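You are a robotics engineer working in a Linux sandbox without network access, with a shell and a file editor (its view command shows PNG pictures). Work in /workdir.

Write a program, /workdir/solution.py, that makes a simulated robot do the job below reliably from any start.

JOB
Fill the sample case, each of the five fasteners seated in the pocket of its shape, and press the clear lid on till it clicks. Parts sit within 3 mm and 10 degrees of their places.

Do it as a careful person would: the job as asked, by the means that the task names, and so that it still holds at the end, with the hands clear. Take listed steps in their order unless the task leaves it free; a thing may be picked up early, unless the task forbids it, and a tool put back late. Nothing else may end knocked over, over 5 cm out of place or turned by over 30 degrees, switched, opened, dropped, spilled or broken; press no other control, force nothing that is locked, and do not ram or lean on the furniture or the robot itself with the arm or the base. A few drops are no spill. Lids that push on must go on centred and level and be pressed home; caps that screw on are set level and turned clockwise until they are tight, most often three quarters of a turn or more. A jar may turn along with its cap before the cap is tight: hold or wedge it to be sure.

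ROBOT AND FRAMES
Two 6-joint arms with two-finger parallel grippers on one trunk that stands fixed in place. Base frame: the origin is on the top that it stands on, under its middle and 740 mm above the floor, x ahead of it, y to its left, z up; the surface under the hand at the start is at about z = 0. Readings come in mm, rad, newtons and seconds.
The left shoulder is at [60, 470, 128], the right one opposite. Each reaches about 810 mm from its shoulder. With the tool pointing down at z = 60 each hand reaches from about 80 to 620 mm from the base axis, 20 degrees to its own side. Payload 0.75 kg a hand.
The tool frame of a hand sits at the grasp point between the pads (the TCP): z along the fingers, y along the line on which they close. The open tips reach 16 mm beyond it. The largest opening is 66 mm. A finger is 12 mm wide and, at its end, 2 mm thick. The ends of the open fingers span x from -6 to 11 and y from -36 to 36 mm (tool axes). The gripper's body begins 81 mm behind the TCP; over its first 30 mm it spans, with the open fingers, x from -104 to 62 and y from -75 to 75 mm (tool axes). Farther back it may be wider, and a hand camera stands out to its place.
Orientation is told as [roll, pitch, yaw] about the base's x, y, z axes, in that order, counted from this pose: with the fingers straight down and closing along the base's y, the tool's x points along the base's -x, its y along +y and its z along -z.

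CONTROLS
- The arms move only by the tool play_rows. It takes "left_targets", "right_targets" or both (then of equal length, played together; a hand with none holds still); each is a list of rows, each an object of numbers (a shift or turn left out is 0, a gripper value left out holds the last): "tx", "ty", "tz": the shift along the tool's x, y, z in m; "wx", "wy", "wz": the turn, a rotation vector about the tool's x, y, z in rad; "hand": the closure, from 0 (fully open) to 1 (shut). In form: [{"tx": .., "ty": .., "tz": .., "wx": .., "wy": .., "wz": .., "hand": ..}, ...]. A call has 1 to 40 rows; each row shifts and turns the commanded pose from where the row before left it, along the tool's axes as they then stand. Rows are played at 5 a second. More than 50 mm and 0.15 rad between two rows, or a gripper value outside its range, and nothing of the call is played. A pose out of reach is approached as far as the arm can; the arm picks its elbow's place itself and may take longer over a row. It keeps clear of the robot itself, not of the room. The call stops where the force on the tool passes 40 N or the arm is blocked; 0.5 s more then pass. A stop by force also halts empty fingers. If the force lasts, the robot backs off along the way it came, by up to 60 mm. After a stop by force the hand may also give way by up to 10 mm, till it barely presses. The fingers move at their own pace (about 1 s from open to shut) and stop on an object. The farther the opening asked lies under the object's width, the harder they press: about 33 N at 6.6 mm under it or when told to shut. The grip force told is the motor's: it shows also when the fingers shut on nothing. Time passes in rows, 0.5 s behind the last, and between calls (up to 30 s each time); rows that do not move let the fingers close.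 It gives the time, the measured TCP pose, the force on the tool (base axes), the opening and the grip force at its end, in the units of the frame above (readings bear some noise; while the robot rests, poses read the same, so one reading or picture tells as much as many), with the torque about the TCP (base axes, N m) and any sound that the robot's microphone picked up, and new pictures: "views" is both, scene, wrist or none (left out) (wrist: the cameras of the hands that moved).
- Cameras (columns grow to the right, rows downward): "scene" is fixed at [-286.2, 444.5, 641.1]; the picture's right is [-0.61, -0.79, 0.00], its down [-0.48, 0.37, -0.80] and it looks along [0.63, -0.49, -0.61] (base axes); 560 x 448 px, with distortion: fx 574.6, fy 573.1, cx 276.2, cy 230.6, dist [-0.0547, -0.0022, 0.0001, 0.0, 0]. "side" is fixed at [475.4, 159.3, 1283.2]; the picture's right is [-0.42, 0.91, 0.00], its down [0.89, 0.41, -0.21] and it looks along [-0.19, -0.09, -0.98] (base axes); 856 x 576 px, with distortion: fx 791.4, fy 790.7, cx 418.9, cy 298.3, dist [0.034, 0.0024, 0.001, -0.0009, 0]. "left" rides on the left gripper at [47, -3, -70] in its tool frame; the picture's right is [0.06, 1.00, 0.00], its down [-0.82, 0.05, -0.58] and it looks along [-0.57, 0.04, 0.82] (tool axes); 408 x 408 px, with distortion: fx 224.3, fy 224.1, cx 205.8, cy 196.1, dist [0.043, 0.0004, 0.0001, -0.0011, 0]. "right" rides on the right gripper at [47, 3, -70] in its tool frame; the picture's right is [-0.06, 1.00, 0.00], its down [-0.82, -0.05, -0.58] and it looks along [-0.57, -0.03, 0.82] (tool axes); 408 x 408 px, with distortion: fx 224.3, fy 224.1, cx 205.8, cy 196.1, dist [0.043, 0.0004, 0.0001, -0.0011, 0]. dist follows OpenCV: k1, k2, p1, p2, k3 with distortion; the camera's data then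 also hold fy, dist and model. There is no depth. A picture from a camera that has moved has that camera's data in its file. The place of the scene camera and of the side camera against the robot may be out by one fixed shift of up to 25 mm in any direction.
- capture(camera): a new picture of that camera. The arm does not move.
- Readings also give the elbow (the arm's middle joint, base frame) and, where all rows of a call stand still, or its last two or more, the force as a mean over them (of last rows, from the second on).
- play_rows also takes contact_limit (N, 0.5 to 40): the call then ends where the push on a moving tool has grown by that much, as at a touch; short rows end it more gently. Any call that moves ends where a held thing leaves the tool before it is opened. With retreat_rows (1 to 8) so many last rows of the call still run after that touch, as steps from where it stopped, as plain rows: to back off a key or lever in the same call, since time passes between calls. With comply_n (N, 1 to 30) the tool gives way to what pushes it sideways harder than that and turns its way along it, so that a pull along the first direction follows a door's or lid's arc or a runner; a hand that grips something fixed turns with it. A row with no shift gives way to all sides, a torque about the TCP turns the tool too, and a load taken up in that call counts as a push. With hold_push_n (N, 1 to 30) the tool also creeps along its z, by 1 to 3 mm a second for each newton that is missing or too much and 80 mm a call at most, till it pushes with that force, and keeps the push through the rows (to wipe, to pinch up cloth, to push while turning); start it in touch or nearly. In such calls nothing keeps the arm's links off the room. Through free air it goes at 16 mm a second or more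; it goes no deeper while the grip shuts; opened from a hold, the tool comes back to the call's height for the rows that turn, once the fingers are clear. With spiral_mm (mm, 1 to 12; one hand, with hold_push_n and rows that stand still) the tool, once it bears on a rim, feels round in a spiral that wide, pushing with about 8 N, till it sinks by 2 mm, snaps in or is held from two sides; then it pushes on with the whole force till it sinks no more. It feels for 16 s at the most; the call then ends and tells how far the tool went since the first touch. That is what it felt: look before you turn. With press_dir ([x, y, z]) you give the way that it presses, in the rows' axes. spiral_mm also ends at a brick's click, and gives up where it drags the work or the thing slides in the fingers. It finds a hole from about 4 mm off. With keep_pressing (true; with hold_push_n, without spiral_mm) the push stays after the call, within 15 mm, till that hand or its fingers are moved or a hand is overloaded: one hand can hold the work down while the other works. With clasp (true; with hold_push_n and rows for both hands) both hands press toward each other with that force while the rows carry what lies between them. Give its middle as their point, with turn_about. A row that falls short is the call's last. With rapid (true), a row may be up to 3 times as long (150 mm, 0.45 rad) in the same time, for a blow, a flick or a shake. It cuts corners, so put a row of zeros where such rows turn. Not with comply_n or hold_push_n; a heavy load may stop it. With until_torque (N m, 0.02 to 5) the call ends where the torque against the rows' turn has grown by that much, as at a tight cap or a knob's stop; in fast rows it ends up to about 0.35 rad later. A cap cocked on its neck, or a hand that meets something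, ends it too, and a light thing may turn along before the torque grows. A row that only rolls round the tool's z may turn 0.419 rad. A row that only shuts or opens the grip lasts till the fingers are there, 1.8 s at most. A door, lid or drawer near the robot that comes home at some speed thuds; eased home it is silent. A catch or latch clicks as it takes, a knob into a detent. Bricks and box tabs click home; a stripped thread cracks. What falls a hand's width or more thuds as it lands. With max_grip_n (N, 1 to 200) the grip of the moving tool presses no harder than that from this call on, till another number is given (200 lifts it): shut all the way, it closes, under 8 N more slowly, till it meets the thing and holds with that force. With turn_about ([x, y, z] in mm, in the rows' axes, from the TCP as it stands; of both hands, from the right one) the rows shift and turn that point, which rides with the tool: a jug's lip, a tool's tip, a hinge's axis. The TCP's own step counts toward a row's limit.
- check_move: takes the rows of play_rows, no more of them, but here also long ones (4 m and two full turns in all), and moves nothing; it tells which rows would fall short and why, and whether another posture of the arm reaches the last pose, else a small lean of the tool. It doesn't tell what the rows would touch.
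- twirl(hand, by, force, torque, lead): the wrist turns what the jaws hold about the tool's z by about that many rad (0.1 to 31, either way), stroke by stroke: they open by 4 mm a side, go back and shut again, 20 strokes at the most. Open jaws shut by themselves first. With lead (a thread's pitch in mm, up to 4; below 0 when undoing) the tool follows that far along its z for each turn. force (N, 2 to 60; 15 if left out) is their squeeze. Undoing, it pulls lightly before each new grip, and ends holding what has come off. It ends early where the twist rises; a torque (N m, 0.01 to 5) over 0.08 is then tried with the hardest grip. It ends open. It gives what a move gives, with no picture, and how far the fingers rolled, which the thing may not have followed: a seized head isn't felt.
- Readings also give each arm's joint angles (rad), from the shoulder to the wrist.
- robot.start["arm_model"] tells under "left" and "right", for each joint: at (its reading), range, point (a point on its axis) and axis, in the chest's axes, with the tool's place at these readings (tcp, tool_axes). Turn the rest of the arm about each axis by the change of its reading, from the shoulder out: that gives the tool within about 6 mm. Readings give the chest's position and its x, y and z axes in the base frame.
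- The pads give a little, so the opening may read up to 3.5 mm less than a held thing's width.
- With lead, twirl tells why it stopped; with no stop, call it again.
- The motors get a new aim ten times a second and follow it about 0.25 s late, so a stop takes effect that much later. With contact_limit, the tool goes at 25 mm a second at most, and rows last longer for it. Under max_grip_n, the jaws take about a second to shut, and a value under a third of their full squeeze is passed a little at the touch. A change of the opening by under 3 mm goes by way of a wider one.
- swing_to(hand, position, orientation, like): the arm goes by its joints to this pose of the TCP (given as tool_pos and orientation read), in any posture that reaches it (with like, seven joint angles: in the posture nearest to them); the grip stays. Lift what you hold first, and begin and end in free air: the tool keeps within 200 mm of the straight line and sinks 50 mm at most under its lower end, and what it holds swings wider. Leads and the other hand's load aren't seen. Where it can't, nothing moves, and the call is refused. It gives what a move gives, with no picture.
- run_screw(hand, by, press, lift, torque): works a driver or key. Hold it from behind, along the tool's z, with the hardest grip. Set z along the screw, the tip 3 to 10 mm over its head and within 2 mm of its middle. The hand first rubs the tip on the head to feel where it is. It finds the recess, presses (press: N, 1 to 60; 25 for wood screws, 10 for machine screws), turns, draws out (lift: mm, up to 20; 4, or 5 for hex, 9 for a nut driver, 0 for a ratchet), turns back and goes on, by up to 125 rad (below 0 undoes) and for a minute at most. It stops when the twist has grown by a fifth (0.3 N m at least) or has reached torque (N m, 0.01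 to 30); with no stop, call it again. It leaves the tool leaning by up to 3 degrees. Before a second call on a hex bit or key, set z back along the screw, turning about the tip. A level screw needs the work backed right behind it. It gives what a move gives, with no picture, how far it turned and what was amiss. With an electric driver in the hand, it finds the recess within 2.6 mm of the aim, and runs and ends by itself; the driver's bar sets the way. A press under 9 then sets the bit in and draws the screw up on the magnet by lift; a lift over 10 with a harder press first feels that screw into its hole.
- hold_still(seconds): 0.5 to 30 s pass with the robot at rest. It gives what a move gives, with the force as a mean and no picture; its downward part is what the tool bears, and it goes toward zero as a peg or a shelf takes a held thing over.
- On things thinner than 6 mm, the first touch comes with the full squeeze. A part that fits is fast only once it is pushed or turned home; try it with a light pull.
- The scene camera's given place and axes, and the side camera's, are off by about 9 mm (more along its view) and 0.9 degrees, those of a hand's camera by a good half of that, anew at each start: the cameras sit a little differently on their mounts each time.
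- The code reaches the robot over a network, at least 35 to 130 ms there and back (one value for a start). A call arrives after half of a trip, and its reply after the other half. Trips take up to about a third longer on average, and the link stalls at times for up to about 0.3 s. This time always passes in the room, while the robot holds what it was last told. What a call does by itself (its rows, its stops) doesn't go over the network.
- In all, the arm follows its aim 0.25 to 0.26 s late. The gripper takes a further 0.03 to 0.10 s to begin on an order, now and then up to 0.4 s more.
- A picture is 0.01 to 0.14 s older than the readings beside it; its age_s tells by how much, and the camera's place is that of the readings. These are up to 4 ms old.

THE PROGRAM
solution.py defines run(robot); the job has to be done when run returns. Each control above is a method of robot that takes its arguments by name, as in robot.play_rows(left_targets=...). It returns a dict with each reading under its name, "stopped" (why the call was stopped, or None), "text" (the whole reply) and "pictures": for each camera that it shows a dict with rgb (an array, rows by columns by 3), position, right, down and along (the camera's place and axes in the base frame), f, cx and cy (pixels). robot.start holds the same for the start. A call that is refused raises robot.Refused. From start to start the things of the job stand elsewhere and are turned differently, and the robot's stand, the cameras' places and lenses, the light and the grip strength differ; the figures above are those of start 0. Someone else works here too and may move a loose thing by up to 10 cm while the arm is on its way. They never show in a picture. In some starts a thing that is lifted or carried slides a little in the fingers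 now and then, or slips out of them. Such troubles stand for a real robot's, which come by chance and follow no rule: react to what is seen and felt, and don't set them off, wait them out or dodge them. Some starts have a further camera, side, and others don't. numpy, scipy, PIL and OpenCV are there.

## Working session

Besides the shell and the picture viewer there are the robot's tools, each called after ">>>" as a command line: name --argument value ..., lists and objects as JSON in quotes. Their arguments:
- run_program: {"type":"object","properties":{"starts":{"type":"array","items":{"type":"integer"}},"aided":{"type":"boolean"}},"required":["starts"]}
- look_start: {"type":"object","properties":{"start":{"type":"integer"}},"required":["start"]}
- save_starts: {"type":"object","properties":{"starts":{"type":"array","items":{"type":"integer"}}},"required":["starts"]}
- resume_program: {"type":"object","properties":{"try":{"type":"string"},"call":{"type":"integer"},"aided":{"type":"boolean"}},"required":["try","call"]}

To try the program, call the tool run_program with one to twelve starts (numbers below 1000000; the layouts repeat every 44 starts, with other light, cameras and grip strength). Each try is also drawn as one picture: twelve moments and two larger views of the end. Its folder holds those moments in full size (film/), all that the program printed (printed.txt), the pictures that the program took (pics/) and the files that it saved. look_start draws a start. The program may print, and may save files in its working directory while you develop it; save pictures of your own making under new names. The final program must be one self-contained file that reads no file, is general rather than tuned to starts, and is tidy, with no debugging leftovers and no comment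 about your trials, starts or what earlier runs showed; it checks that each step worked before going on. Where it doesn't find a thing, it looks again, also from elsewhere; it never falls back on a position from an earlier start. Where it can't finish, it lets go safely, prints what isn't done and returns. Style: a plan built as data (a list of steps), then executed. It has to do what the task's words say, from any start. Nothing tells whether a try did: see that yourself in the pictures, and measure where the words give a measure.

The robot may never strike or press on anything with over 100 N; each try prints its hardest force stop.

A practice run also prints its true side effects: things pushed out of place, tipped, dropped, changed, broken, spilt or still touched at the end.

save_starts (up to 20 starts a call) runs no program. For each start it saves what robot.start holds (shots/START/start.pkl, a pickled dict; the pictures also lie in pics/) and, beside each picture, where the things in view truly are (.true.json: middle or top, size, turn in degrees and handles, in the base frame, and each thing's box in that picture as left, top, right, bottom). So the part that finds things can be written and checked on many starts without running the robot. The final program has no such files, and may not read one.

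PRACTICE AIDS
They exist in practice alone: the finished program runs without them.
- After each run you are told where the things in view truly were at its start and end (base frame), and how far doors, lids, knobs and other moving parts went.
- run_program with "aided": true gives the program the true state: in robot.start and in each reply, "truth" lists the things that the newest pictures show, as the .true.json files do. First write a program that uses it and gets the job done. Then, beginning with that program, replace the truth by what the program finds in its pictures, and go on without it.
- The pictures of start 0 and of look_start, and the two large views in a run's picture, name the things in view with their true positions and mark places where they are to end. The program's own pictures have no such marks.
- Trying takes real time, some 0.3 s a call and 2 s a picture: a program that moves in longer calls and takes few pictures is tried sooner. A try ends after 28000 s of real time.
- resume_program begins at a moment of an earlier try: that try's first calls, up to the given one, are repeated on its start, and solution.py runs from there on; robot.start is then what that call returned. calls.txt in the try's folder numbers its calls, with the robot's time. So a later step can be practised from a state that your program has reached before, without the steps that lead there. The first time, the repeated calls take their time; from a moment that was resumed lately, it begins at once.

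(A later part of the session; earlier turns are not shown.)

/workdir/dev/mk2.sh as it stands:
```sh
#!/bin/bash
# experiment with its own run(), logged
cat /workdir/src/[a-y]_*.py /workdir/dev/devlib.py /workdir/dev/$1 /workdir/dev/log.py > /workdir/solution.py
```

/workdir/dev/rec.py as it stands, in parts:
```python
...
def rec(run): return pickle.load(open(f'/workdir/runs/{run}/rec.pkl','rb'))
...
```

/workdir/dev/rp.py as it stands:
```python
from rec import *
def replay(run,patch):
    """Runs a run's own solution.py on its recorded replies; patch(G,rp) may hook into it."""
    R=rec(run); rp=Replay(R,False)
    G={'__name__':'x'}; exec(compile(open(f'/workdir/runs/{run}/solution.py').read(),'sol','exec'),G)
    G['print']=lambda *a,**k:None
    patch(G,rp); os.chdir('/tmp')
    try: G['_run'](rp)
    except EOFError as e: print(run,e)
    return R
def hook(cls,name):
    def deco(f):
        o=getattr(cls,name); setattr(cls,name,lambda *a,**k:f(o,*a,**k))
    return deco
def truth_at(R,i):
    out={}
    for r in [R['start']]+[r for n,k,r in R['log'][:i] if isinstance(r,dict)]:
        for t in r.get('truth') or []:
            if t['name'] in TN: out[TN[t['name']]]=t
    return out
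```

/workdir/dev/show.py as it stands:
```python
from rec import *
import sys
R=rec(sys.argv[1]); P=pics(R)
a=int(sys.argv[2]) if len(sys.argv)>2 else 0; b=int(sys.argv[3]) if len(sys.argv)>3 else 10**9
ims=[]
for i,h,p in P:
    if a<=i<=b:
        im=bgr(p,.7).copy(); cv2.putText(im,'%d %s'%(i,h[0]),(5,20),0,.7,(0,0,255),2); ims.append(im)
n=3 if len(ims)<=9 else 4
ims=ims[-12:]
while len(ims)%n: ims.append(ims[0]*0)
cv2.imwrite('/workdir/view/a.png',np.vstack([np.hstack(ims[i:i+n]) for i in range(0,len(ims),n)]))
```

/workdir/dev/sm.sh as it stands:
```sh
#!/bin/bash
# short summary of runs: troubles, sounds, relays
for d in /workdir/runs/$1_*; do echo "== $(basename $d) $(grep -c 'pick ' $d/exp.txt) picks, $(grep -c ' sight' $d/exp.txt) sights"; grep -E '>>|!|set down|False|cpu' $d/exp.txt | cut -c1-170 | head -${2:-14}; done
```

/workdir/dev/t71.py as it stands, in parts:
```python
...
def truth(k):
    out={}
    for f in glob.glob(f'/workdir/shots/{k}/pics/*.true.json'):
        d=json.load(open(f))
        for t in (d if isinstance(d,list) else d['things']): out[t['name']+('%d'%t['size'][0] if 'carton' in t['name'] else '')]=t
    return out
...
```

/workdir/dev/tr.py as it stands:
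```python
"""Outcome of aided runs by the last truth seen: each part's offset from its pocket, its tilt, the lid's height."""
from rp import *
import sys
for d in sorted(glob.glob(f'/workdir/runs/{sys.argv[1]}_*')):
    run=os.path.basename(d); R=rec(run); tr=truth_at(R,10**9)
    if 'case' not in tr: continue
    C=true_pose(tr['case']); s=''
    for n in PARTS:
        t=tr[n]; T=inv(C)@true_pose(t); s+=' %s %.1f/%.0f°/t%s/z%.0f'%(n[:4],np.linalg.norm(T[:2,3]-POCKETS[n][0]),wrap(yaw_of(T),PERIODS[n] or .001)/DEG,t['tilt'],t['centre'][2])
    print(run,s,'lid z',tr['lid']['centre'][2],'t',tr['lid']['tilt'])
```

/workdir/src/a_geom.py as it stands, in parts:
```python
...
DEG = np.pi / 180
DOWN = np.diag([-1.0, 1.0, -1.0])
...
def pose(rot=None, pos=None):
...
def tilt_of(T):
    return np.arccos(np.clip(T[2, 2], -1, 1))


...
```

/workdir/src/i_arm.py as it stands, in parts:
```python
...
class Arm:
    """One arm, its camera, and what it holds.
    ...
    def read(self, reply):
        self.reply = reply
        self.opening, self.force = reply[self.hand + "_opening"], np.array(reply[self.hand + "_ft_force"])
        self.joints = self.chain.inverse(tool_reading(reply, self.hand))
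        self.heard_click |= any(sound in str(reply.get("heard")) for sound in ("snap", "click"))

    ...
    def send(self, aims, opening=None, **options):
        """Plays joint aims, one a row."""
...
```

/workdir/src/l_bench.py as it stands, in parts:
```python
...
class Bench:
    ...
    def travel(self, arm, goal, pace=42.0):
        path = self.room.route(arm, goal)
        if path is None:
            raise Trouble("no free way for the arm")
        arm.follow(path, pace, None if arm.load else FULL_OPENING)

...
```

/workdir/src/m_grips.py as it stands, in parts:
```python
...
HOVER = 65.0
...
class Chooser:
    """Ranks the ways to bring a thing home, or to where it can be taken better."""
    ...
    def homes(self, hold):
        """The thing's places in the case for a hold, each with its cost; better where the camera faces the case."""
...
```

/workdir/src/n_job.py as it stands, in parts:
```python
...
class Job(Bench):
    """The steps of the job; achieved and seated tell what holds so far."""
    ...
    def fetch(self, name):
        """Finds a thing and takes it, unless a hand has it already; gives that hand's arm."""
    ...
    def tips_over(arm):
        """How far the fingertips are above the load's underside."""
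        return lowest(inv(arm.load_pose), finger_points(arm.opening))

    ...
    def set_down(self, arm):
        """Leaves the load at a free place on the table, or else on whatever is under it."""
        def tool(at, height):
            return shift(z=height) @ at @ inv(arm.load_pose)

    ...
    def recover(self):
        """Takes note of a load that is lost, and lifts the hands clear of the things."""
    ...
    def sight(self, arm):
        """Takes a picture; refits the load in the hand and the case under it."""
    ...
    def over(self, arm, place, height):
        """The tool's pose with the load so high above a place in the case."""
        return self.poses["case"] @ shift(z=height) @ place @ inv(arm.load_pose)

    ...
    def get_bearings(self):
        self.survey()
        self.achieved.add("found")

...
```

>>> run_program --starts '[31,34,35,36,37,38,41,42,43]' --aided true

```text
start 31: the program ran to its end; ended at 463 s after 406 calls; force stops 0; side effects: none; picture: runs/035_start31/film.png
truly, at the start (base frame, mm): sample case middle [267.0, 379.0, 11.0], turned 45.0 degrees; two-hole stopper middle [183.0, -1.0, 7.0], turned 88.0 degrees; ball stopper middle [107.0, 333.0, 11.0], turned 0.0 degrees; wheel stopper middle [179.0, 58.0, 7.0], turned -114.0 degrees; strap buckle middle [257.0, -63.0, 7.0], turned 80.0 degrees; cube stopper middle [484.0, 212.0, 11.0], turned 80.0 degrees; case lid middle [394.0, 120.0, 25.0], turned 92.0 degrees; leaflet middle [554.0, -430.0, 133.0], turned -90.0 degrees; dispenser foot middle [275.0, -430.0, 49.0], turned -90.0 degrees; spool middle [255.0, -600.0, 29.0], turned -90.0 degrees; empty spool middle [365.0, -670.0, 29.0], turned -90.0 degrees; scrap tray middle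 [285.0, -230.0, 13.0], turned -90.0 degrees; stock carton middle [595.0, 470.0, 60.0], turned -88.0 degrees; stock carton middle [605.0, 200.0, 50.0], turned -93.0 degrees
truly, at the end (base frame, mm): sample case middle [263.0, 380.0, 11.0], turned 46.0 degrees; two-hole stopper middle [239.0, 318.0, 22.0], turned -133.0 degrees; ball stopper middle [280.0, 362.0, 26.0], turned 77.0 degrees; wheel stopper middle [324.0, 407.0, 22.0], turned 46.0 degrees; strap buckle middle [202.0, 354.0, 22.0], turned 46.0 degrees; cube stopper middle [287.0, 443.0, 26.0], turned -134.0 degrees; case lid middle [263.0, 380.0, 34.0], turned 46.0 degrees; leaflet middle [554.0, -430.0, 133.0], turned -90.0 degrees; dispenser foot middle [275.0, -430.0, 49.0], turned -90.0 degrees; spool middle [255.0, -600.0, 29.0], turned -90.0 degrees; empty spool middle [365.0, -670.0, 29.0], turned -90.0 degrees; stock carton middle [595.0, 470.0, 60.0], turned -88.0 degrees; scrap tray middle [285.0, -230.0, 13.0], turned -90.0 degrees; stock carton middle [605.0, 200.0, 50.0], turned -93.0 degrees
The case is filled and its lid has clicked home.

start 34: the program ran to its end; ended at 446 s after 389 calls; force stops 0; side effects: none; picture: runs/035_start34/film.png
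truly, at the start (base frame, mm): sample case middle [260.0, 203.0, 11.0], turned -150.0 degrees; two-hole stopper middle [244.0, -117.0, 7.0], turned -21.0 degrees; ball stopper middle [435.0, 237.0, 11.0], turned -106.0 degrees; wheel stopper middle [453.0, 322.0, 7.0], turned -124.0 degrees; strap buckle middle [344.0, 50.0, 7.0], turned 95.0 degrees; cube stopper middle [247.0, 352.0, 11.0], turned 119.0 degrees; case lid middle [453.0, 62.0, 25.0], turned 89.0 degrees; scrap tray middle [335.0, -280.0, 13.0], turned -90.0 degrees; stock carton middle [655.0, 150.0, 50.0], turned -93.0 degrees; stock carton middle [645.0, 420.0, 60.0], turned -88.0 degrees
truly, at the end (base frame, mm): sample case middle [260.0, 205.0, 11.0], turned -151.0 degrees; two-hole stopper middle [301.0, 258.0, 22.0], turned 30.0 degrees; ball stopper middle [246.0, 229.0, 26.0], turned 30.0 degrees; wheel stopper middle [193.0, 198.0, 22.0], turned -151.0 degrees; strap buckle middle [326.0, 213.0, 22.0], turned 29.0 degrees; cube stopper middle [218.0, 153.0, 26.0], turned 120.0 degrees; case lid middle [260.0, 205.0, 34.0], turned -151.0 degrees; dispenser foot middle [325.0, -480.0, 49.0], turned -90.0 degrees; scrap tray middle [335.0, -280.0, 13.0], turned -90.0 degrees; leaflet middle [604.0, -480.0, 133.0], turned -90.0 degrees; stock carton middle [645.0, 420.0, 60.0], turned -88.0 degrees; stock carton middle [655.0, 150.0, 50.0], turned -93.0 degrees
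seat the cube: the case isn't where it was
seat the ball: the ball isn't where it was
The case is filled and its lid has clicked home.

start 35: the program ran to its end; ended at 529 s after 425 calls; force stops 0; side effects: none; picture: runs/035_start35/film.png
truly, at the start (base frame, mm): sample case middle [422.0, 159.0, 11.0], turned 2.0 degrees; two-hole stopper middle [442.0, -12.0, 7.0], turned 1.0 degrees; ball stopper middle [248.0, 39.0, 11.0], turned -84.0 degrees; wheel stopper middle [341.0, 291.0, 7.0], turned 45.0 degrees; strap buckle middle [383.0, -124.0, 7.0], turned -135.0 degrees; cube stopper middle [219.0, -16.0, 11.0], turned -132.0 degrees; case lid middle [219.0, 248.0, 25.0], turned -89.0 degrees; scrap tray middle [335.0, -280.0, 13.0], turned -90.0 degrees; stock carton middle [645.0, 420.0, 60.0], turned -88.0 degrees; stock carton middle [655.0, 150.0, 50.0], turned -93.0 degrees
truly, at the end (base frame, mm): sample case middle [427.0, 157.0, 11.0], turned 2.0 degrees; two-hole stopper middle [365.0, 129.0, 22.0], turned 1.0 degrees; ball stopper middle [428.0, 130.0, 26.0], turned 105.0 degrees; wheel stopper middle [489.0, 133.0, 22.0], turned 2.0 degrees; strap buckle middle [363.0, 181.0, 22.0], turned -178.0 degrees; cube stopper middle [487.0, 185.0, 26.0], turned -88.0 degrees; case lid middle [427.0, 157.0, 34.0], turned 2.0 degrees; dispenser foot middle [325.0, -480.0, 49.0], turned -90.0 degrees; scrap tray middle [335.0, -280.0, 13.0], turned -90.0 degrees; leaflet middle [604.0, -480.0, 133.0], turned -90.0 degrees; spool middle [305.0, -650.0, 29.0], turned -90.0 degrees; stock carton middle [645.0, 420.0, 60.0], turned -88.0 degrees; empty spool middle [415.0, -720.0, 29.0], turned -90.0 degrees; stock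 carton middle [655.0, 150.0, 50.0], turned -93.0 degrees
The case is filled and its lid has clicked home.

start 36: the program ran to its end; ended at 461 s after 408 calls; force stops 0; side effects: none; picture: runs/035_start36/film.png
truly, at the start (base frame, mm): sample case middle [240.0, 78.0, 11.0], turned -101.0 degrees; two-hole stopper middle [282.0, -73.0, 7.0], turned -11.0 degrees; ball stopper middle [231.0, -138.0, 11.0], turned 107.0 degrees; wheel stopper middle [263.0, 270.0, 7.0], turned -39.0 degrees; strap buckle middle [392.0, 60.0, 7.0], turned -66.0 degrees; cube stopper middle [469.0, 51.0, 11.0], turned -97.0 degrees; case lid middle [451.0, 214.0, 25.0], turned -86.0 degrees; scrap tray middle [335.0, -280.0, 13.0], turned -90.0 degrees; stock carton middle [645.0, 420.0, 60.0], turned -88.0 degrees; stock carton middle [655.0, 150.0, 50.0], turned -93.0 degrees
truly, at the end (base frame, mm): sample case middle [239.0, 79.0, 11.0], turned -101.0 degrees; two-hole stopper middle [224.0, 145.0, 22.0], turned 79.0 degrees; ball stopper middle [213.0, 82.0, 26.0], turned -171.0 degrees; wheel stopper middle [202.0, 23.0, 22.0], turned -100.0 degrees; strap buckle middle [276.0, 136.0, 22.0], turned -101.0 degrees; cube stopper middle [253.0, 14.0, 26.0], turned -100.0 degrees; case lid middle [239.0, 79.0, 34.0], turned 79.0 degrees; dispenser foot middle [325.0, -480.0, 49.0], turned -90.0 degrees; scrap tray middle [335.0, -280.0, 13.0], turned -90.0 degrees; leaflet middle [604.0, -480.0, 133.0], turned -90.0 degrees; spool middle [305.0, -650.0, 29.0], turned -90.0 degrees; stock carton middle [645.0, 420.0, 60.0], turned -88.0 degrees; empty spool middle [415.0, -720.0, 29.0], turned -90.0 degrees; stock carton middle [655.0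, 150.0, 50.0], turned -93.0 degrees
The case is filled and its lid has clicked home.

start 37: the program ran to its end; ended at 326 s after 349 calls; force stops 0; side effects: none; picture: runs/035_start37/film.png
truly, at the start (base frame, mm): sample case middle [227.0, 196.0, 11.0], turned 8.0 degrees; two-hole stopper middle [181.0, 55.0, 7.0], turned -174.0 degrees; ball stopper middle [72.0, 14.0, 11.0], turned -14.0 degrees; wheel stopper middle [161.0, 375.0, 7.0], turned -48.0 degrees; strap buckle middle [252.0, 43.0, 7.0], turned 53.0 degrees; cube stopper middle [376.0, 284.0, 11.0], turned 129.0 degrees; case lid middle [461.0, 129.0, 25.0], turned 92.0 degrees; leaflet middle [554.0, -480.0, 133.0], turned -90.0 degrees; dispenser foot middle [275.0, -480.0, 49.0], turned -90.0 degrees; scrap tray middle [285.0, -280.0, 13.0], turned -90.0 degrees; stock carton middle [595.0, 420.0, 60.0], turned -88.0 degrees
truly, at the end (base frame, mm): sample case middle [227.0, 198.0, 11.0], turned 10.0 degrees; two-hole stopper middle [170.0, 162.0, 22.0], turned -169.0 degrees; ball stopper middle [230.0, 171.0, 26.0], turned -25.0 degrees; wheel stopper middle [161.0, 375.0, 7.0], turned -48.0 degrees; strap buckle middle [161.0, 213.0, 22.0], turned 10.0 degrees; cube stopper middle [283.0, 234.0, 26.0], turned -81.0 degrees; case lid middle [461.0, 129.0, 25.0], turned 92.0 degrees; leaflet middle [554.0, -480.0, 133.0], turned -90.0 degrees; dispenser foot middle [275.0, -480.0, 49.0], turned -90.0 degrees; stock carton middle [595.0, 420.0, 60.0], turned -88.0 degrees; scrap tray middle [285.0, -280.0, 13.0], turned -90.0 degrees; stock carton middle [605.0, 150.0, 50.0], turned -93.0 degrees
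seat the wheel: no way to take the wheel
seat the wheel: no way to take the wheel
seat the wheel: no way to take the wheel
seat the wheel: no way to take the wheel
seat the wheel: no way to take the wheel
seat the wheel: no way to take the wheel
seat the wheel: no way to take the wheel
seat the wheel: no way to take the wheel
Not done: seat the wheel; check the filling; press the lid on

start 38: the program ran to its end; ended at 388 s after 356 calls; force stops 0; side effects: none; picture: runs/035_start38/film.png
truly, at the start (base frame, mm): sample case middle [288.0, 153.0, 11.0], turned -87.0 degrees; two-hole stopper middle [178.0, 236.0, 7.0], turned -75.0 degrees; ball stopper middle [208.0, -30.0, 11.0], turned 100.0 degrees; wheel stopper middle [269.0, 353.0, 7.0], turned -53.0 degrees; strap buckle middle [80.0, 128.0, 7.0], turned 35.0 degrees; cube stopper middle [212.0, 331.0, 11.0], turned 173.0 degrees; case lid middle [460.0, 140.0, 25.0], turned 93.0 degrees; leaflet middle [554.0, -430.0, 133.0], turned -90.0 degrees; dispenser foot middle [275.0, -430.0, 49.0], turned -90.0 degrees; empty spool middle [365.0, -670.0, 29.0], turned -90.0 degrees; scrap tray middle [285.0, -230.0, 13.0], turned -90.0 degrees; stock carton middle [595.0, 470.0, 60.0], turned -88.0 degrees; stock carton middle [605.0, 200.0, 50.0], turned -93.0 degrees
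truly, at the end (base frame, mm): sample case middle [290.0, 153.0, 11.0], turned -88.0 degrees; two-hole stopper middle [262.0, 214.0, 22.0], turned -88.0 degrees; ball stopper middle [265.0, 153.0, 26.0], turned 169.0 degrees; wheel stopper middle [266.0, 90.0, 22.0], turned -88.0 degrees; strap buckle middle [313.0, 216.0, 22.0], turned -88.0 degrees; cube stopper middle [318.0, 92.0, 26.0], turned -88.0 degrees; case lid middle [290.0, 153.0, 34.0], turned -88.0 degrees; leaflet middle [554.0, -430.0, 133.0], turned -90.0 degrees; dispenser foot middle [275.0, -430.0, 49.0], turned -90.0 degrees; empty spool middle [365.0, -670.0, 29.0], turned -90.0 degrees; stock carton middle [595.0, 470.0, 60.0], turned -88.0 degrees; scrap tray middle [285.0, -230.0, 13.0], turned -90.0 degrees; stock carton middle [605.0, 200.0, 50.0], turned -93.0 degrees
The case is filled and its lid has clicked home.

start 41: the program ran to its end; ended at 377 s after 294 calls; force stops 0; side effects: none; picture: runs/035_start41/film.png
truly, at the start (base frame, mm): sample case middle [222.0, 85.0, 11.0], turned 43.0 degrees; two-hole stopper middle [555.0, 9.0, 7.0], turned -42.0 degrees; ball stopper middle [521.0, -142.0, 11.0], turned -3.0 degrees; wheel stopper middle [163.0, 245.0, 7.0], turned 161.0 degrees; strap buckle middle [423.0, -52.0, 7.0], turned 49.0 degrees; cube stopper middle [333.0, 314.0, 11.0], turned -68.0 degrees; case lid middle [417.0, 104.0, 25.0], turned 88.0 degrees; scrap tray middle [335.0, -280.0, 13.0], turned -90.0 degrees; stock carton middle [655.0, 150.0, 50.0], turned -93.0 degrees; dispenser foot middle [325.0, -480.0, 49.0], turned -90.0 degrees
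truly, at the end (base frame, mm): sample case middle [222.0, 90.0, 11.0], turned 41.0 degrees; two-hole stopper middle [193.0, 30.0, 22.0], turned 40.0 degrees; ball stopper middle [525.0, -23.0, 9.0], turned -59.0 degrees; wheel stopper middle [285.0, 112.0, 22.0], turned 42.0 degrees; strap buckle middle [158.0, 68.0, 22.0], turned 42.0 degrees; cube stopper middle [251.0, 151.0, 26.0], turned 131.0 degrees; case lid middle [417.0, 104.0, 25.0], turned 88.0 degrees; stock carton middle [645.0, 420.0, 60.0], turned -88.0 degrees; scrap tray middle [335.0, -280.0, 13.0], turned -90.0 degrees; stock carton middle [655.0, 150.0, 50.0], turned -93.0 degrees
seat the ball: stopped in row 1 (right hand): the held thing left the tool; the commanded pose is now the measured one
seat the ball: the pose is out of reach
seat the ball: the pose is out of reach
seat the ball: the pose is out of reach
seat the ball: the pose is out of reach
seat the ball: the pose is out of reach
seat the ball: the pose is out of reach
seat the ball: the pose is out of reach
take the hands clear: the pose is out of reach
take the hands clear: the pose is out of reach
take the hands clear: the pose is out of reach
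take the hands clear: the pose is out of reach
take the hands clear: the pose is out of reach
take the hands clear: the pose is out of reach
take the hands clear: the pose is out of reach
take the hands clear: the pose is out of reach
Not done: seat the ball; check the filling; press the lid on; take the hands clear

start 42: the program ran to its end; ended at 436 s after 405 calls; force stops 0; side effects: none; picture: runs/035_start42/film.png
truly, at the start (base frame, mm): sample case middle [278.0, 120.0, 11.0], turned -82.0 degrees; two-hole stopper middle [435.0, 24.0, 7.0], turned -30.0 degrees; ball stopper middle [174.0, 70.0, 11.0], turned -147.0 degrees; wheel stopper middle [116.0, 361.0, 7.0], turned 12.0 degrees; strap buckle middle [412.0, 128.0, 7.0], turned 52.0 degrees; cube stopper middle [348.0, 434.0, 11.0], turned 71.0 degrees; case lid middle [467.0, 318.0, 25.0], turned -100.0 degrees; stock carton middle [645.0, 420.0, 60.0], turned -88.0 degrees; scrap tray middle [335.0, -280.0, 13.0], turned -90.0 degrees; stock carton middle [655.0, 150.0, 50.0], turned -93.0 degrees
truly, at the end (base frame, mm): sample case middle [279.0, 120.0, 11.0], turned -82.0 degrees; two-hole stopper middle [244.0, 178.0, 22.0], turned 97.0 degrees; ball stopper middle [253.0, 116.0, 26.0], turned 149.0 degrees; wheel stopper middle [261.0, 55.0, 22.0], turned -83.0 degrees; strap buckle middle [296.0, 185.0, 22.0], turned 98.0 degrees; cube stopper middle [312.0, 63.0, 26.0], turned -172.0 degrees; case lid middle [279.0, 120.0, 34.0], turned 98.0 degrees; dispenser foot middle [325.0, -480.0, 49.0], turned -90.0 degrees; scrap tray middle [335.0, -280.0, 13.0], turned -90.0 degrees; leaflet middle [604.0, -480.0, 133.0], turned -90.0 degrees; spool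 middle [305.0, -650.0, 29.0], turned -90.0 degrees; stock carton middle [645.0, 420.0, 60.0], turned -88.0 degrees; empty spool middle [415.0, -720.0, 29.0], turned -90.0 degrees; stock carton middle [655.0, 150.0, 50.0], turned -93.0 degrees
The case is filled and its lid has clicked home.

start 43: the program ran to its end; ended at 447 s after 394 calls; force stops 0; side effects: none; picture: runs/035_start43/film.png
truly, at the start (base frame, mm): sample case middle [131.0, -72.0, 11.0], turned 88.0 degrees; two-hole stopper middle [275.0, 237.0, 7.0], turned 178.0 degrees; ball stopper middle [289.0, 24.0, 11.0], turned -146.0 degrees; wheel stopper middle [423.0, 302.0, 7.0], turned -30.0 degrees; strap buckle middle [353.0, 204.0, 7.0], turned -168.0 degrees; cube stopper middle [375.0, 334.0, 11.0], turned 11.0 degrees; case lid middle [413.0, 34.0, 25.0], turned -84.0 degrees; scrap tray middle [335.0, -280.0, 13.0], turned -90.0 degrees; stock carton middle [655.0, 150.0, 50.0], turned -93.0 degrees; stock carton middle [645.0, 420.0, 60.0], turned -88.0 degrees; dispenser foot middle [325.0, -480.0, 49.0], turned -90.0 degrees
truly, at the end (base frame, mm): sample case middle [131.0, -74.0, 11.0], turned 88.0 degrees; two-hole stopper middle [155.0, -137.0, 22.0], turned -92.0 degrees; ball stopper middle [158.0, -74.0, 26.0], turned 125.0 degrees; wheel stopper middle [159.0, -12.0, 22.0], turned 88.0 degrees; strap buckle middle [104.0, -135.0, 22.0], turned -92.0 degrees; cube stopper middle [107.0, -11.0, 26.0], turned -2.0 degrees; case lid middle [131.0, -74.0, 34.0], turned -92.0 degrees; dispenser foot middle [325.0, -480.0, 49.0], turned -90.0 degrees; scrap tray middle [335.0, -280.0, 13.0], turned -90.0 degrees; leaflet middle [604.0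, -480.0, 133.0], turned -90.0 degrees; spool middle [305.0, -650.0, 29.0], turned -90.0 degrees; stock carton middle [645.0, 420.0, 60.0], turned -88.0 degrees; empty spool middle [415.0, -720.0, 29.0], turned -90.0 degrees; stock carton middle [655.0, 150.0, 50.0], turned -93.0 degrees
The case is filled and its lid has clicked home.
```

```bash
cd /workdir/dev; bash sm.sh 035; python tr.py 035
```

```text
== 035_start31 7 picks, 24 sights
74   set down buckle (262,-8,0,150°)
400   ! ['heard: snap'] [271.09 384.92 62.01] [-6.60  2.70 23.50]
406 >> The case is filled and its lid has clicked home.
406 cpu 35
== 035_start34 7 picks, 25 sights
204 >> seat the cube: the case isn't where it was
259 >> seat the ball: the ball isn't where it was
381   ! ['heard: snap'] [261.42 203.23 61.75] [-6.00  4.40 27.30]
389 >> The case is filled and its lid has clicked home.
389 cpu 32
== 035_start35 7 picks, 25 sights
296   set down ball (450,249,0,90°)
417   ! ['heard: snap'] [428.95 155.33 64.13] [-4.30  3.90 18.80]
425 >> The case is filled and its lid has clicked home.
425 cpu 37
== 035_start36 6 picks, 24 sights
399   ! ['heard: snap'] [242.25 74.23 62.42] [-3.20  6.30 21.10]
408 >> The case is filled and its lid has clicked home.
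408 cpu 37
== 035_start37 4 picks, 19 sights
88     seat buckle False 1.00/104 
101 >> seat the wheel: no way to take the wheel
111 >> seat the wheel: no way to take the wheel
121 >> seat the wheel: no way to take the wheel
131 >> seat the wheel: no way to take the wheel
141 >> seat the wheel: no way to take the wheel
151 >> seat the wheel: no way to take the wheel
161 >> seat the wheel: no way to take the wheel
171 >> seat the wheel: no way to take the wheel
349 >> Not done: seat the wheel; check the filling; press the lid on
349 cpu 31
== 035_start38 6 picks, 24 sights
349   ! ['heard: snap'] [283.37 150.07 62.33] [-3.60  4.70 20.60]
356 >> The case is filled and its lid has clicked home.
356 cpu 30
== 035_start41 5 picks, 18 sights
292   ! ['stopped in row 1 (right hand): the held thing left the tool; the commanded pose is now the measured one'] [249.76 78.07 56.40] [ 6.80 17.10 -0.10]
292 >> seat the ball: stopped in row 1 (right hand): the held thing left the tool; the commanded pose is now the measured one
294 >> seat the ball: the pose is out of reach
294 >> seat the ball: the pose is out of reach
294 >> seat the ball: the pose is out of reach
294 >> seat the ball: the pose is out of reach
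294 >> seat the ball: the pose is out of reach
294 >> seat the ball: the pose is out of reach
294 >> seat the ball: the pose is out of reach
294 >> take the hands clear: the pose is out of reach
294 >> take the hands clear: the pose is out of reach
294 >> take the hands clear: the pose is out of reach
294 >> take the hands clear: the pose is out of reach
294 >> take the hands clear: the pose is out of reach
== 035_start42 6 picks, 24 sights
398   ! ['heard: snap'] [284.75 118.60 61.30] [-3.40  4.60 21.50]
405 >> The case is filled and its lid has clicked home.
405 cpu 27
== 035_start43 6 picks, 24 sights
385   ! ['heard: snap'] [126.73 -72.45 63.83] [-1.00  7.70 18.00]
394 >> The case is filled and its lid has clicked home.
394 cpu 27
035_start31  buck 0.9/0°/t0/z22 whee 0.9/0°/t0/z22 two- 0.8/1°/t0/z22 cube 0.5/0°/t0/z26 ball 1.7/0°/t0/z26 lid z 34.0 t 0
035_start34  buck 1.1/0°/t0/z22 whee 0.4/0°/t0/z22 two- 0.7/1°/t0/z22 cube 0.9/1°/t0/z26 ball 1.9/-0°/t4/z26 lid z 34.0 t 0
035_start35  buck 1.1/0°/t0/z22 whee 0.9/0°/t0/z22 two- 1.0/-1°/t0/z22 cube 1.1/0°/t0/z26 ball 1.0/-0°/t0/z26 lid z 34.0 t 0
035_start36  buck 1.2/0°/t0/z22 whee 0.4/1°/t0/z22 two- 1.3/0°/t0/z22 cube 0.9/1°/t0/z26 ball 2.0/0°/t1/z26 lid z 34.0 t 0
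035_start37  buck 0.5/0°/t0/z22 whee 232.6/-58°/t0/z7 two- 0.6/1°/t0/z22 cube 0.7/-1°/t0/z26 ball 2.1/0°/t0/z26 lid z 25.0 t 0
035_start38  buck 0.8/0°/t0/z22 whee 0.2/0°/t0/z22 two- 0.2/0°/t0/z22 cube 0.2/0°/t0/z26 ball 1.3/0°/t0/z26 lid z 34.0 t 0
035_start41  buck 1.0/1°/t0/z22 whee 1.3/1°/t0/z22 two- 0.8/-1°/t0/z22 cube 1.0/0°/t0/z26 ball 299.1/-0°/t98/z9 lid z 25.0 t 0
035_start42  buck 0.1/0°/t0/z22 whee 0.9/-1°/t0/z22 two- 0.7/-1°/t0/z22 cube 1.6/-0°/t0/z26 ball 0.5/-0°/t0/z26 lid z 34.0 t 0
035_start43  buck 1.1/0°/t0/z22 whee 1.0/0°/t0/z22 two- 0.2/0°/t0/z22 cube 0.2/0°/t0/z26 ball 1.4/-0°/t0/z26 lid z 34.0 t 0
```

```bash
cd /workdir; awk '$1>=225' runs/035_start41/exp.txt | cut -c1-200 | head -24; echo; head -24 runs/035_start37/exp.txt | cut -c1-200; cd dev; python - <<'EOF'
from rp import *
R=rec('035_start41')
for i,(n,k,r) in enumerate(R['log'],1):
    if i>=268 and isinstance(r,dict) and 'right_tool_pos' in r:
        print(i,n,len(k.get('right_targets',[])),r['right_tool_pos'],r['right_ft_force'],r['right_opening'],r['right_finger_force'],np.array(r['right_joint angles']),[ (t['centre'],t['tilt']) for t in r.get('truth') or [] if 'ball' in t['name']] if r.get('pictures') else '')
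EOF
python show.py 035_start41 255 300
```

```text
227   find cube (338,313,0,21°) (338,313,0,22°) calls 4 cube 0.53/36 cube 0.54/36 cube 0.33/22 cube 0.46/31 cube 1.00/65
228   pick cube left (338,313,0,22°) lean 0 r 319 t=294
239     opening 17.7 tips 7.5 [-1.76 -0.11 -0.04 -0.21 -0.32  0.46] cube 1.00/81 cube 1.00/103 cube 1.00/71
242     sight  slid [-0.55  0.07 -0.33  0.03 -0.36 -0.06] F-2 tips 7.8 cube 0.95/69 case 0.97/74
244     sight [-2.48  1.46 25.17  0.07  0.01  0.21] [-2.31  1.32 24.62  0.03 -0.17  0.29] F4 tips 7.8 cube 0.99/72 case 0.99/80
249     sight [ 1.27  0.17 10.63 -0.17  0.33 -0.11] [ 1.31 -0.19 10.59 -0.26  0.09  0.00] F3 tips 7.9 cube 0.99/72 case 0.95/76
264     sight [-0.49 -0.59  1.20 -0.46  0.57 -0.40] [-0.41 -0.53  1.11 -0.41  0.53 -0.36] F5 tips 8.0 cube 1.00/32 case 0.94/61
272     seat cube True 1.00/47 [ 0.09 -0.14 -1.14]
276   find ball (525,-145,-0,-4°) (524,-145,-0,-6°) calls 4 ball 0.76/42 ball 0.77/43 ball 0.78/43 ball 0.78/43 ball 1.00/52
277   pick ball right (524,-145,-0,-6°) lean 20 r 567 t=352
287     opening 17.1 tips 6.7 [-0.08  0.03 -0.14 -0.25 -0.03 -0.00] ball 1.00/67 ball 1.00/91 ball 1.00/62
290     sight  slid [ 1.77 -1.07 -1.78  5.03 -22.15 -1.15] F-3 tips 8.0 ball 0.23/15 ball 0.64/48 ball 0.73/51 ball 0.66/47 ball 0.62/48 ball 0.75/53
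292   ! ['stopped in row 1 (right hand): the held thing left the tool; the commanded pose is now the measured one'] [249.76 78.07 56.40] [ 6.80 17.10 -0.10]
292     sight [ 3.38 -1.21 24.60  0.11 -0.25 -0.29] [ 1.92 -1.83 16.19 -0.13  0.27 -0.32] F-0 tips 9.1
292 >> seat the ball: stopped in row 1 (right hand): the held thing left the tool; the commanded pose is now the measured one
294 >> seat the ball: the pose is out of reach
294 >> seat the ball: the pose is out of reach
294 >> seat the ball: the pose is out of reach
294 >> seat the ball: the pose is out of reach
294 >> seat the ball: the pose is out of reach
294 >> seat the ball: the pose is out of reach
294 >> seat the ball: the pose is out of reach
294 >> take the hands clear: the pose is out of reach
294 >> take the hands clear: the pose is out of reach

18   find lid (474,157,0,90°) (458,125,0,89°) calls 3 lid 0.09/9 lid 0.10/10 lid 0.13/27 lid 0.15/37 lid 0.99/223
21   find buckle (273,56,0,52°) (249,39,-0,50°) calls 3 buck 0.98/122 buck 0.98/123
24   find wheel (178,397,0,-45°) (158,377,0,-50°) calls 3 whee 0.73/76 whee 0.73/76
27   find two-hole (206,70,0,7°) (180,54,-0,2°) calls 3 two- 1.00/101 two- 1.00/101
30   find cube (384,307,-0,37°) (375,285,-0,36°) calls 3 cube 0.71/54 cube 0.68/51 cube 0.69/55 cube 0.77/60 cube 0.88/67
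33   find ball (106,36,0,0°) (74,13,-0,0°) calls 3 ball 0.74/51 ball 0.74/49 ball 0.74/50 ball 0.74/52 ball 0.94/60
36   find case (231,196,-0,6°) (231,196,-0,6°) calls 3 case 0.97/267 case 0.59/164 case 0.97/267
39   find buckle (253,41,-0,50°) (252,41,-0,50°) calls 3 buck 1.00/113 buck 1.00/113
40   pick buckle left (250,39,-0,52°) lean 0 r 471 t=53
52     opening 30.8 tips 5.7 [-1.14  0.04  0.38 -0.31  0.47  0.40] buck 0.99/133 buck 0.99/180 buck 1.00/181
55     sight  slid [ 0.02 -0.15  0.17 -0.05 -0.22 -0.14] F0 tips 5.5 buck 0.95/171 case 0.93/113
57     sight [ 0.65 -0.91 26.72 -0.39 -0.34  0.09] [ 0.92 -0.59 26.32 -0.28 -0.14  0.02] F3 tips 5.4 buck 1.00/180 case 0.90/135
62     sight [-0.58  0.40 10.39  0.16  0.25  0.21] [-0.69  0.61 10.31  0.06  0.25  0.32] F3 tips 5.3 buck 1.00/179 case 0.94/116
79     sight [-0.19  0.38  2.37 -0.10 -0.06  0.19] [-0.12  0.21  2.25 -0.04  0.10  0.26] F3 tips 5.1 buck 0.99/113 case 0.94/111
88     seat buckle False 1.00/104 
91   find case (221,190,-0,7°) (222,188,-0,8°) calls 3 case 0.96/240 case 0.63/127 case 0.96/240
91     seat buckle True 1.00/51 [-0.47 -0.16 -0.13]
94   find wheel (155,373,-0,-49°) (155,372,0,-49°) calls 3 whee 1.00/94 whee 0.99/93
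101 >> seat the wheel: no way to take the wheel
104   find wheel (155,372,0,-49°) (155,372,0,-49°) calls 3 whee 0.99/93 whee 0.99/93
111 >> seat the wheel: no way to take the wheel
114   find wheel (155,372,0,-49°) (155,372,0,-49°) calls 3 whee 1.00/94 whee 1.00/94
121 >> seat the wheel: no way to take the wheel
124   find wheel (155,372,0,-49°) (155,372,0,-49°) calls 3 whee 1.00/94 whee 1.00/94
268 play_rows 0 [367.8, -421.1, 237.6] [0.8, -0.4, 0.5] 66.0 0.0 [ 0.16 -0.16  0.    1.72 -0.01  1.58  0.22] 
269 play_rows 0 [367.8, -421.1, 237.6] [1.1, -0.2, 1.0] 66.0 0.0 [ 0.16 -0.16  0.    1.72 -0.01  1.58  0.22] 
270 play_rows 0 [367.8, -421.1, 237.6] [0.0, -0.1, -0.3] 66.0 0.1 [ 0.16 -0.16  0.    1.72 -0.01  1.58  0.22] 
271 play_rows 0 [367.8, -421.1, 237.7] [0.9, 0.1, -1.5] 66.0 0.0 [ 0.16 -0.16  0.    1.72 -0.01  1.58  0.22] 
272 play_rows 0 [367.7, -421.1, 237.7] [1.1, 0.2, 0.1] 66.0 0.0 [ 0.16 -0.16  0.    1.72 -0.01  1.58  0.22] [([521.0, -142.0, 11.0], 0)]
273 play_rows 0 [367.7, -421.1, 237.8] [2.9, -0.2, 0.2] 66.0 0.0 [ 0.16 -0.16  0.    1.72 -0.01  1.58  0.22] 
275 play_rows 18 [508.4, -169.2, 126.8] [-8.9, -4.6, -1.1] 66.0 0.0 [0.54 0.52 0.   1.18 0.15 1.24 2.57] 
276 play_rows 1 [509.2, -168.7, 127.8] [-8.2, -5.2, -2.4] 66.0 0.0 [0.54 0.52 0.   1.18 0.15 1.24 2.57] [([521.0, -142.0, 11.0], 0)]
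278 play_rows 19 [521.3, -140.7, 99.0] [-1.1, 0.4, 1.8] 66.0 0.0 [ 0.65  0.54  0.    1.26 -0.1   0.99  0.34] 
279 play_rows 1 [521.0, -140.6, 97.9] [-3.8, -2.8, 1.4] 66.0 0.1 [ 0.65  0.54  0.    1.26 -0.1   0.99  0.33] [([521.0, -142.0, 11.0], 0)]
280 play_rows 4 [520.5, -141.4, 50.2] [0.8, -0.1, 3.1] 36.0 0.1 [ 0.65  0.59  0.    1.34 -0.12  0.86  0.35] 
281 play_rows 1 [520.4, -141.4, 49.8] [1.1, 1.0, 3.9] 36.0 0.2 [ 0.65  0.59  0.    1.34 -0.12  0.86  0.35] [([521.0, -142.0, 11.0], 0)]
282 play_rows 3 [519.5, -140.8, 34.0] [1.4, 0.0, 3.9] 36.0 0.2 [ 0.65  0.62  0.    1.35 -0.13  0.84  0.36] 
283 play_rows 4 [518.5, -140.5, 29.1] [0.8, 0.2, 3.1] 36.0 0.1 [ 0.66  0.62  0.    1.36 -0.13  0.83  0.36] 
284 play_rows 2 [518.6, -140.5, 25.0] [-1.5, 0.2, 3.2] 36.0 0.1 [ 0.66  0.63  0.    1.36 -0.13  0.82  0.36] 
285 play_rows 2 [518.8, -139.9, 24.9] [0.8, 0.6, 4.5] 17.1 32.6 [ 0.66  0.63  0.    1.36 -0.13  0.82  0.36] 
286 play_rows 1 [518.9, -139.9, 24.9] [1.0, 1.1, 4.7] 17.1 33.1 [ 0.66  0.63  0.    1.36 -0.13  0.82  0.36] 
287 play_rows 1 [518.9, -139.9, 24.9] [1.7, 0.8, 4.6] 17.1 33.0 [ 0.66  0.63  0.    1.36 -0.13  0.82  0.36] [([520.0, -141.0, 11.0], 1)]
289 play_rows 11 [238.3, 67.7, 95.0] [-1.0, 0.0, -4.6] 18.0 32.6 [ 1.26  0.56  0.    1.24 -0.03  1.02  0.09] 
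290 play_rows 1 [239.0, 67.8, 95.3] [-1.0, 2.3, -3.3] 18.0 33.1 [ 1.26  0.56  0.    1.24 -0.03  1.02  0.09] [([239.0, 66.0, 76.0], 31)]
291 play_rows 6 [246.3, 80.6, 65.6] [-5.3, -12.4, -1.7] 14.6 8.9 [1.21 1.03 0.   0.44 0.1  1.7  0.06] 
292 play_rows 1 [245.7, 79.4, 57.1] [6.8, 17.1, -0.1] 0.0 25.6 [1.21 1.03 0.   0.46 0.1  1.69 0.06] [([450.0, -105.0, 10.0], 84)]
293 play_rows 2 [245.7, 79.3, 57.1] [6.2, 17.2, 0.5] 0.0 26.2 [1.21 1.03 0.   0.46 0.1  1.69 0.06] 
294 play_rows 1 [245.7, 79.3, 57.2] [5.7, 16.1, 0.1] 0.0 25.8 [1.21 1.03 0.   0.47 0.1  1.69 0.06] 
```

View /workdir/view/a.png

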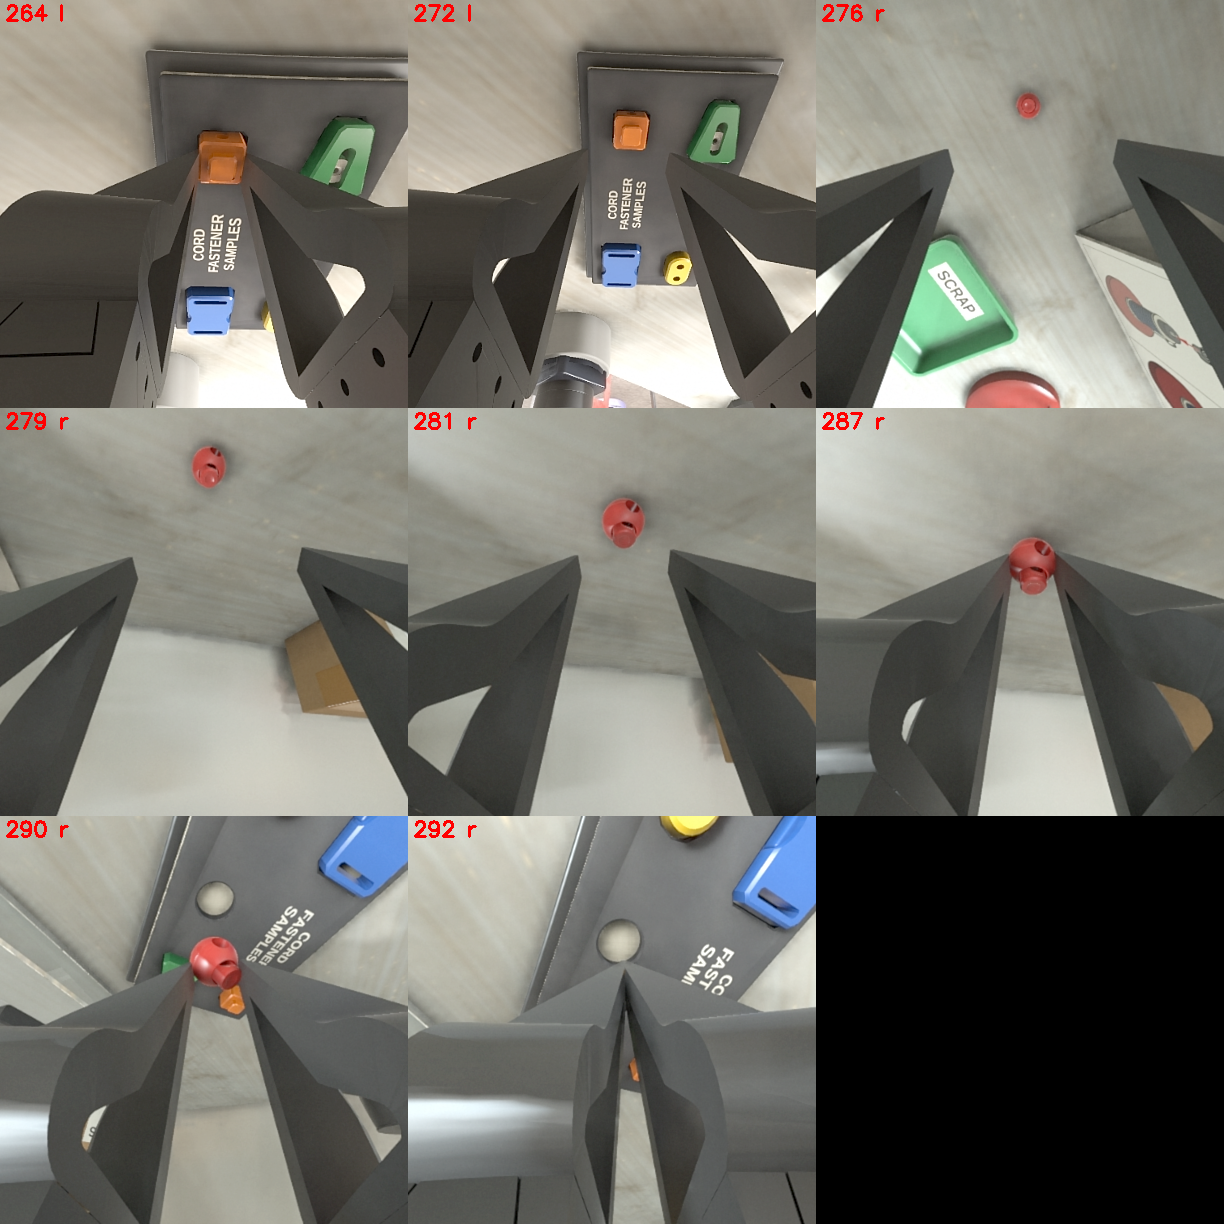

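```bash
cd /workdir; cat > dev/t84.py <<'EOF'
import glob,re,numpy as np
for f in sorted(glob.glob('/workdir/runs/0[23]*/exp.txt')):
    L=open(f).read().split('\n'); out=[]; cur=None
    for l in L:
        m=re.search(r'pick (\S+) (\w+) .*lean (\d+)',l)
        if m: cur=dict(n=m[1],lean=m[3],tips=[],slid=None); out.append(cur); continue
        if cur is None: continue
        m=re.search(r'tips (-?[\d.]+)',l)
        if m: cur['tips'].append(float(m[1]))
        m=re.search(r'slid \[(.*?)\]',l)
        if m and cur['slid'] is None: cur['slid']=np.array(re.findall(r'-?\d+\.\d+',m[1]),float)
    s=''
    for c in out:
        if len(c['tips'])>1 and c['slid'] is not None and (np.ptp(c['tips'])>1.2 or np.abs(c['slid'][:3]).max()>1.0 or np.abs(c['slid'][3:]).max()>2):
            s+='\n    %s lean %s tips %s slid %s'%(c['n'],c['lean'],c['tips'],c['slid'])
    if s: print(f.split('/')[-2],len(out),s)
EOF
python dev/t84.py
```

```text
031_start11 7 
    buckle lean 20 tips [6.9, 7.3, 7.4, 7.3, 7.3] slid [-0.32 -1.19 -0.36  0.21 -0.01 -0.14]
031_start30 7 
    wheel lean 0 tips [7.4, 6.6, 6.4, 6.0, 6.0] slid [ 0.14 -0.17  0.89 -0.2   0.21 -0.06]
    wheel lean 10 tips [6.8, 6.3, 7.2, 7.3, 7.6] slid [ 0.07  0.18  0.42 -0.32  0.26 -0.3 ]
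    two-hole lean 20 tips [5.4, 4.6, 4.2, 4.0, 3.9] slid [-0.05 -0.29  0.74  0.21  0.34  0.02]
032_start11 9 
    buckle lean 30 tips [5.1, 8.3, 8.3, 8.3, 8.4] slid [ 1.7   0.07 -3.51 -1.66 -3.82 -0.79]
032_start12 6 
    buckle lean 30 tips [6.9, 9.4, 9.7, 9.8, 10.1] slid [ 0.16  1.01 -2.62 -0.35 -0.23  0.11]
032_start30 6 
    two-hole lean 20 tips [6.8, 7.3, 7.6, 7.9, 8.1] slid [ 0.22 -0.14 -0.43  0.05 -0.17 -0.02]
033_start23 6 
    lid lean 20 tips [37.3, 42.8, 42.9, 42.9, 42.6] slid [ 1.6  -0.7  -5.6  -0.7  -0.6   0.14]
033_start26 6 
    buckle lean 10 tips [6.2, 7.2, 8.1, 8.7, 9.1] slid [-0.68 -0.19 -0.95  0.22  0.5   0.08]
033_start29 7 
    buckle lean 30 tips [5.0, 5.8, 6.4, 6.7, 6.8] slid [-0.57 -0.32 -0.83 -0.12 -0.68 -0.01]
    wheel lean 0 tips [6.2, 7.1, 7.3, 7.6, 7.7] slid [ 0.05 -1.31 -0.91  0.45 -0.1  -0.12]
    cube lean 0 tips [6.5, 7.3, 7.5, 7.7, 7.8] slid [-1.52 -0.09 -0.9  -0.02 -0.78  0.13]
033_start34 4 
    buckle lean 0 tips [6.7, 7.8, 8.7, 9.2, 9.5] slid [-1.06  0.01 -1.11  0.13 -0.28  0.08]
034_start12 9 
    ball lean 0 tips [6.5, 5.4, 5.4, 5.3, 5.3] slid [-0.21  2.27 -1.33 14.21  0.99  1.21]
034_start32 8 
    ball lean 0 tips [6.4, 6.2, 6.2, 6.3, 6.3] slid [ 0.42 -1.27 -1.13 -7.18 -0.96  1.08]
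035_start31 7 
    buckle lean 10 tips [4.7, 8.9, 8.8, 8.7, 8.1] slid [-1.5  -0.   -4.03  0.12  3.21  0.16]
    wheel lean 0 tips [6.1, 7.3, 7.7, 8.0, 8.2] slid [ 0.24 -1.56 -1.31  0.67 -0.06  0.13]
035_start34 7 
    ball lean 0 tips [6.0, 4.0, 4.0, 4.0, 4.0] slid [-6.500e-01  1.800e+00 -5.000e-02  1.067e+01  5.930e+00  1.000e-02]
035_start35 7 
    two-hole lean 30 tips [4.0, 5.5, 5.6, 5.6, 5.5] slid [-0.93 -0.01 -1.55  0.08  0.54 -0.07]
    ball lean 0 tips [4.3, 2.2] slid [ -0.42  -2.22  -0.22 -13.29   1.72  -0.28]
035_start37 4 
    ball lean 38 tips [4.9, 4.8, 4.9, -0.3, -0.4, 4.3, 4.2, 4.4] slid [-0.12 -0.06  0.02  0.12 -0.07 -0.  ]
035_start41 5 
    ball lean 20 tips [6.7, 8.0, 9.1] slid [  1.77  -1.07  -1.78   5.03 -22.15  -1.15]
```

```bash
cd /workdir/dev; cat > e22.py <<'EOF'


def run(robot):
    J=Job(robot); J.get_bearings(); F=[200]
    osf=Arm.set_fingers
    def sf(arm,opening):
        if opening==0: arm.send([arm.aim],None,max_grip_n=F[0])
        osf(arm,opening)
    Arm.set_fingers=sf
    for k in range(8):
        F[0]=(10,200)[k%2]
        try:
            arm=J.fetch('ball'); o0=arm.opening; t0=robot.truth['ball stopper']['tilt']; tp=J.tips_over(arm)
            place=Chooser(J,'ball').homes(arm.hold)[0][1]
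            J.travel(arm,J.over(arm,place,HOVER)); J.sight(arm); t1=robot.truth['ball stopper']['tilt']; tp1=J.tips_over(arm)
            print('RES',F[0],'grip %.0f'%arm.reply[arm.hand+'_finger_force'],'open',o0,arm.opening,'tilt',t0,t1,'tips %.1f %.1f'%(tp,tp1),'lean %.0f'%(tilt_of(arm.hold.tool@pose(DOWN))/DEG))
            J.set_down(arm)
        except Trouble as t:
            print('trouble',t)
            try: J.recover()
            except Trouble: return
EOF
bash mk2.sh e22.py
```

```text
(no output)
```

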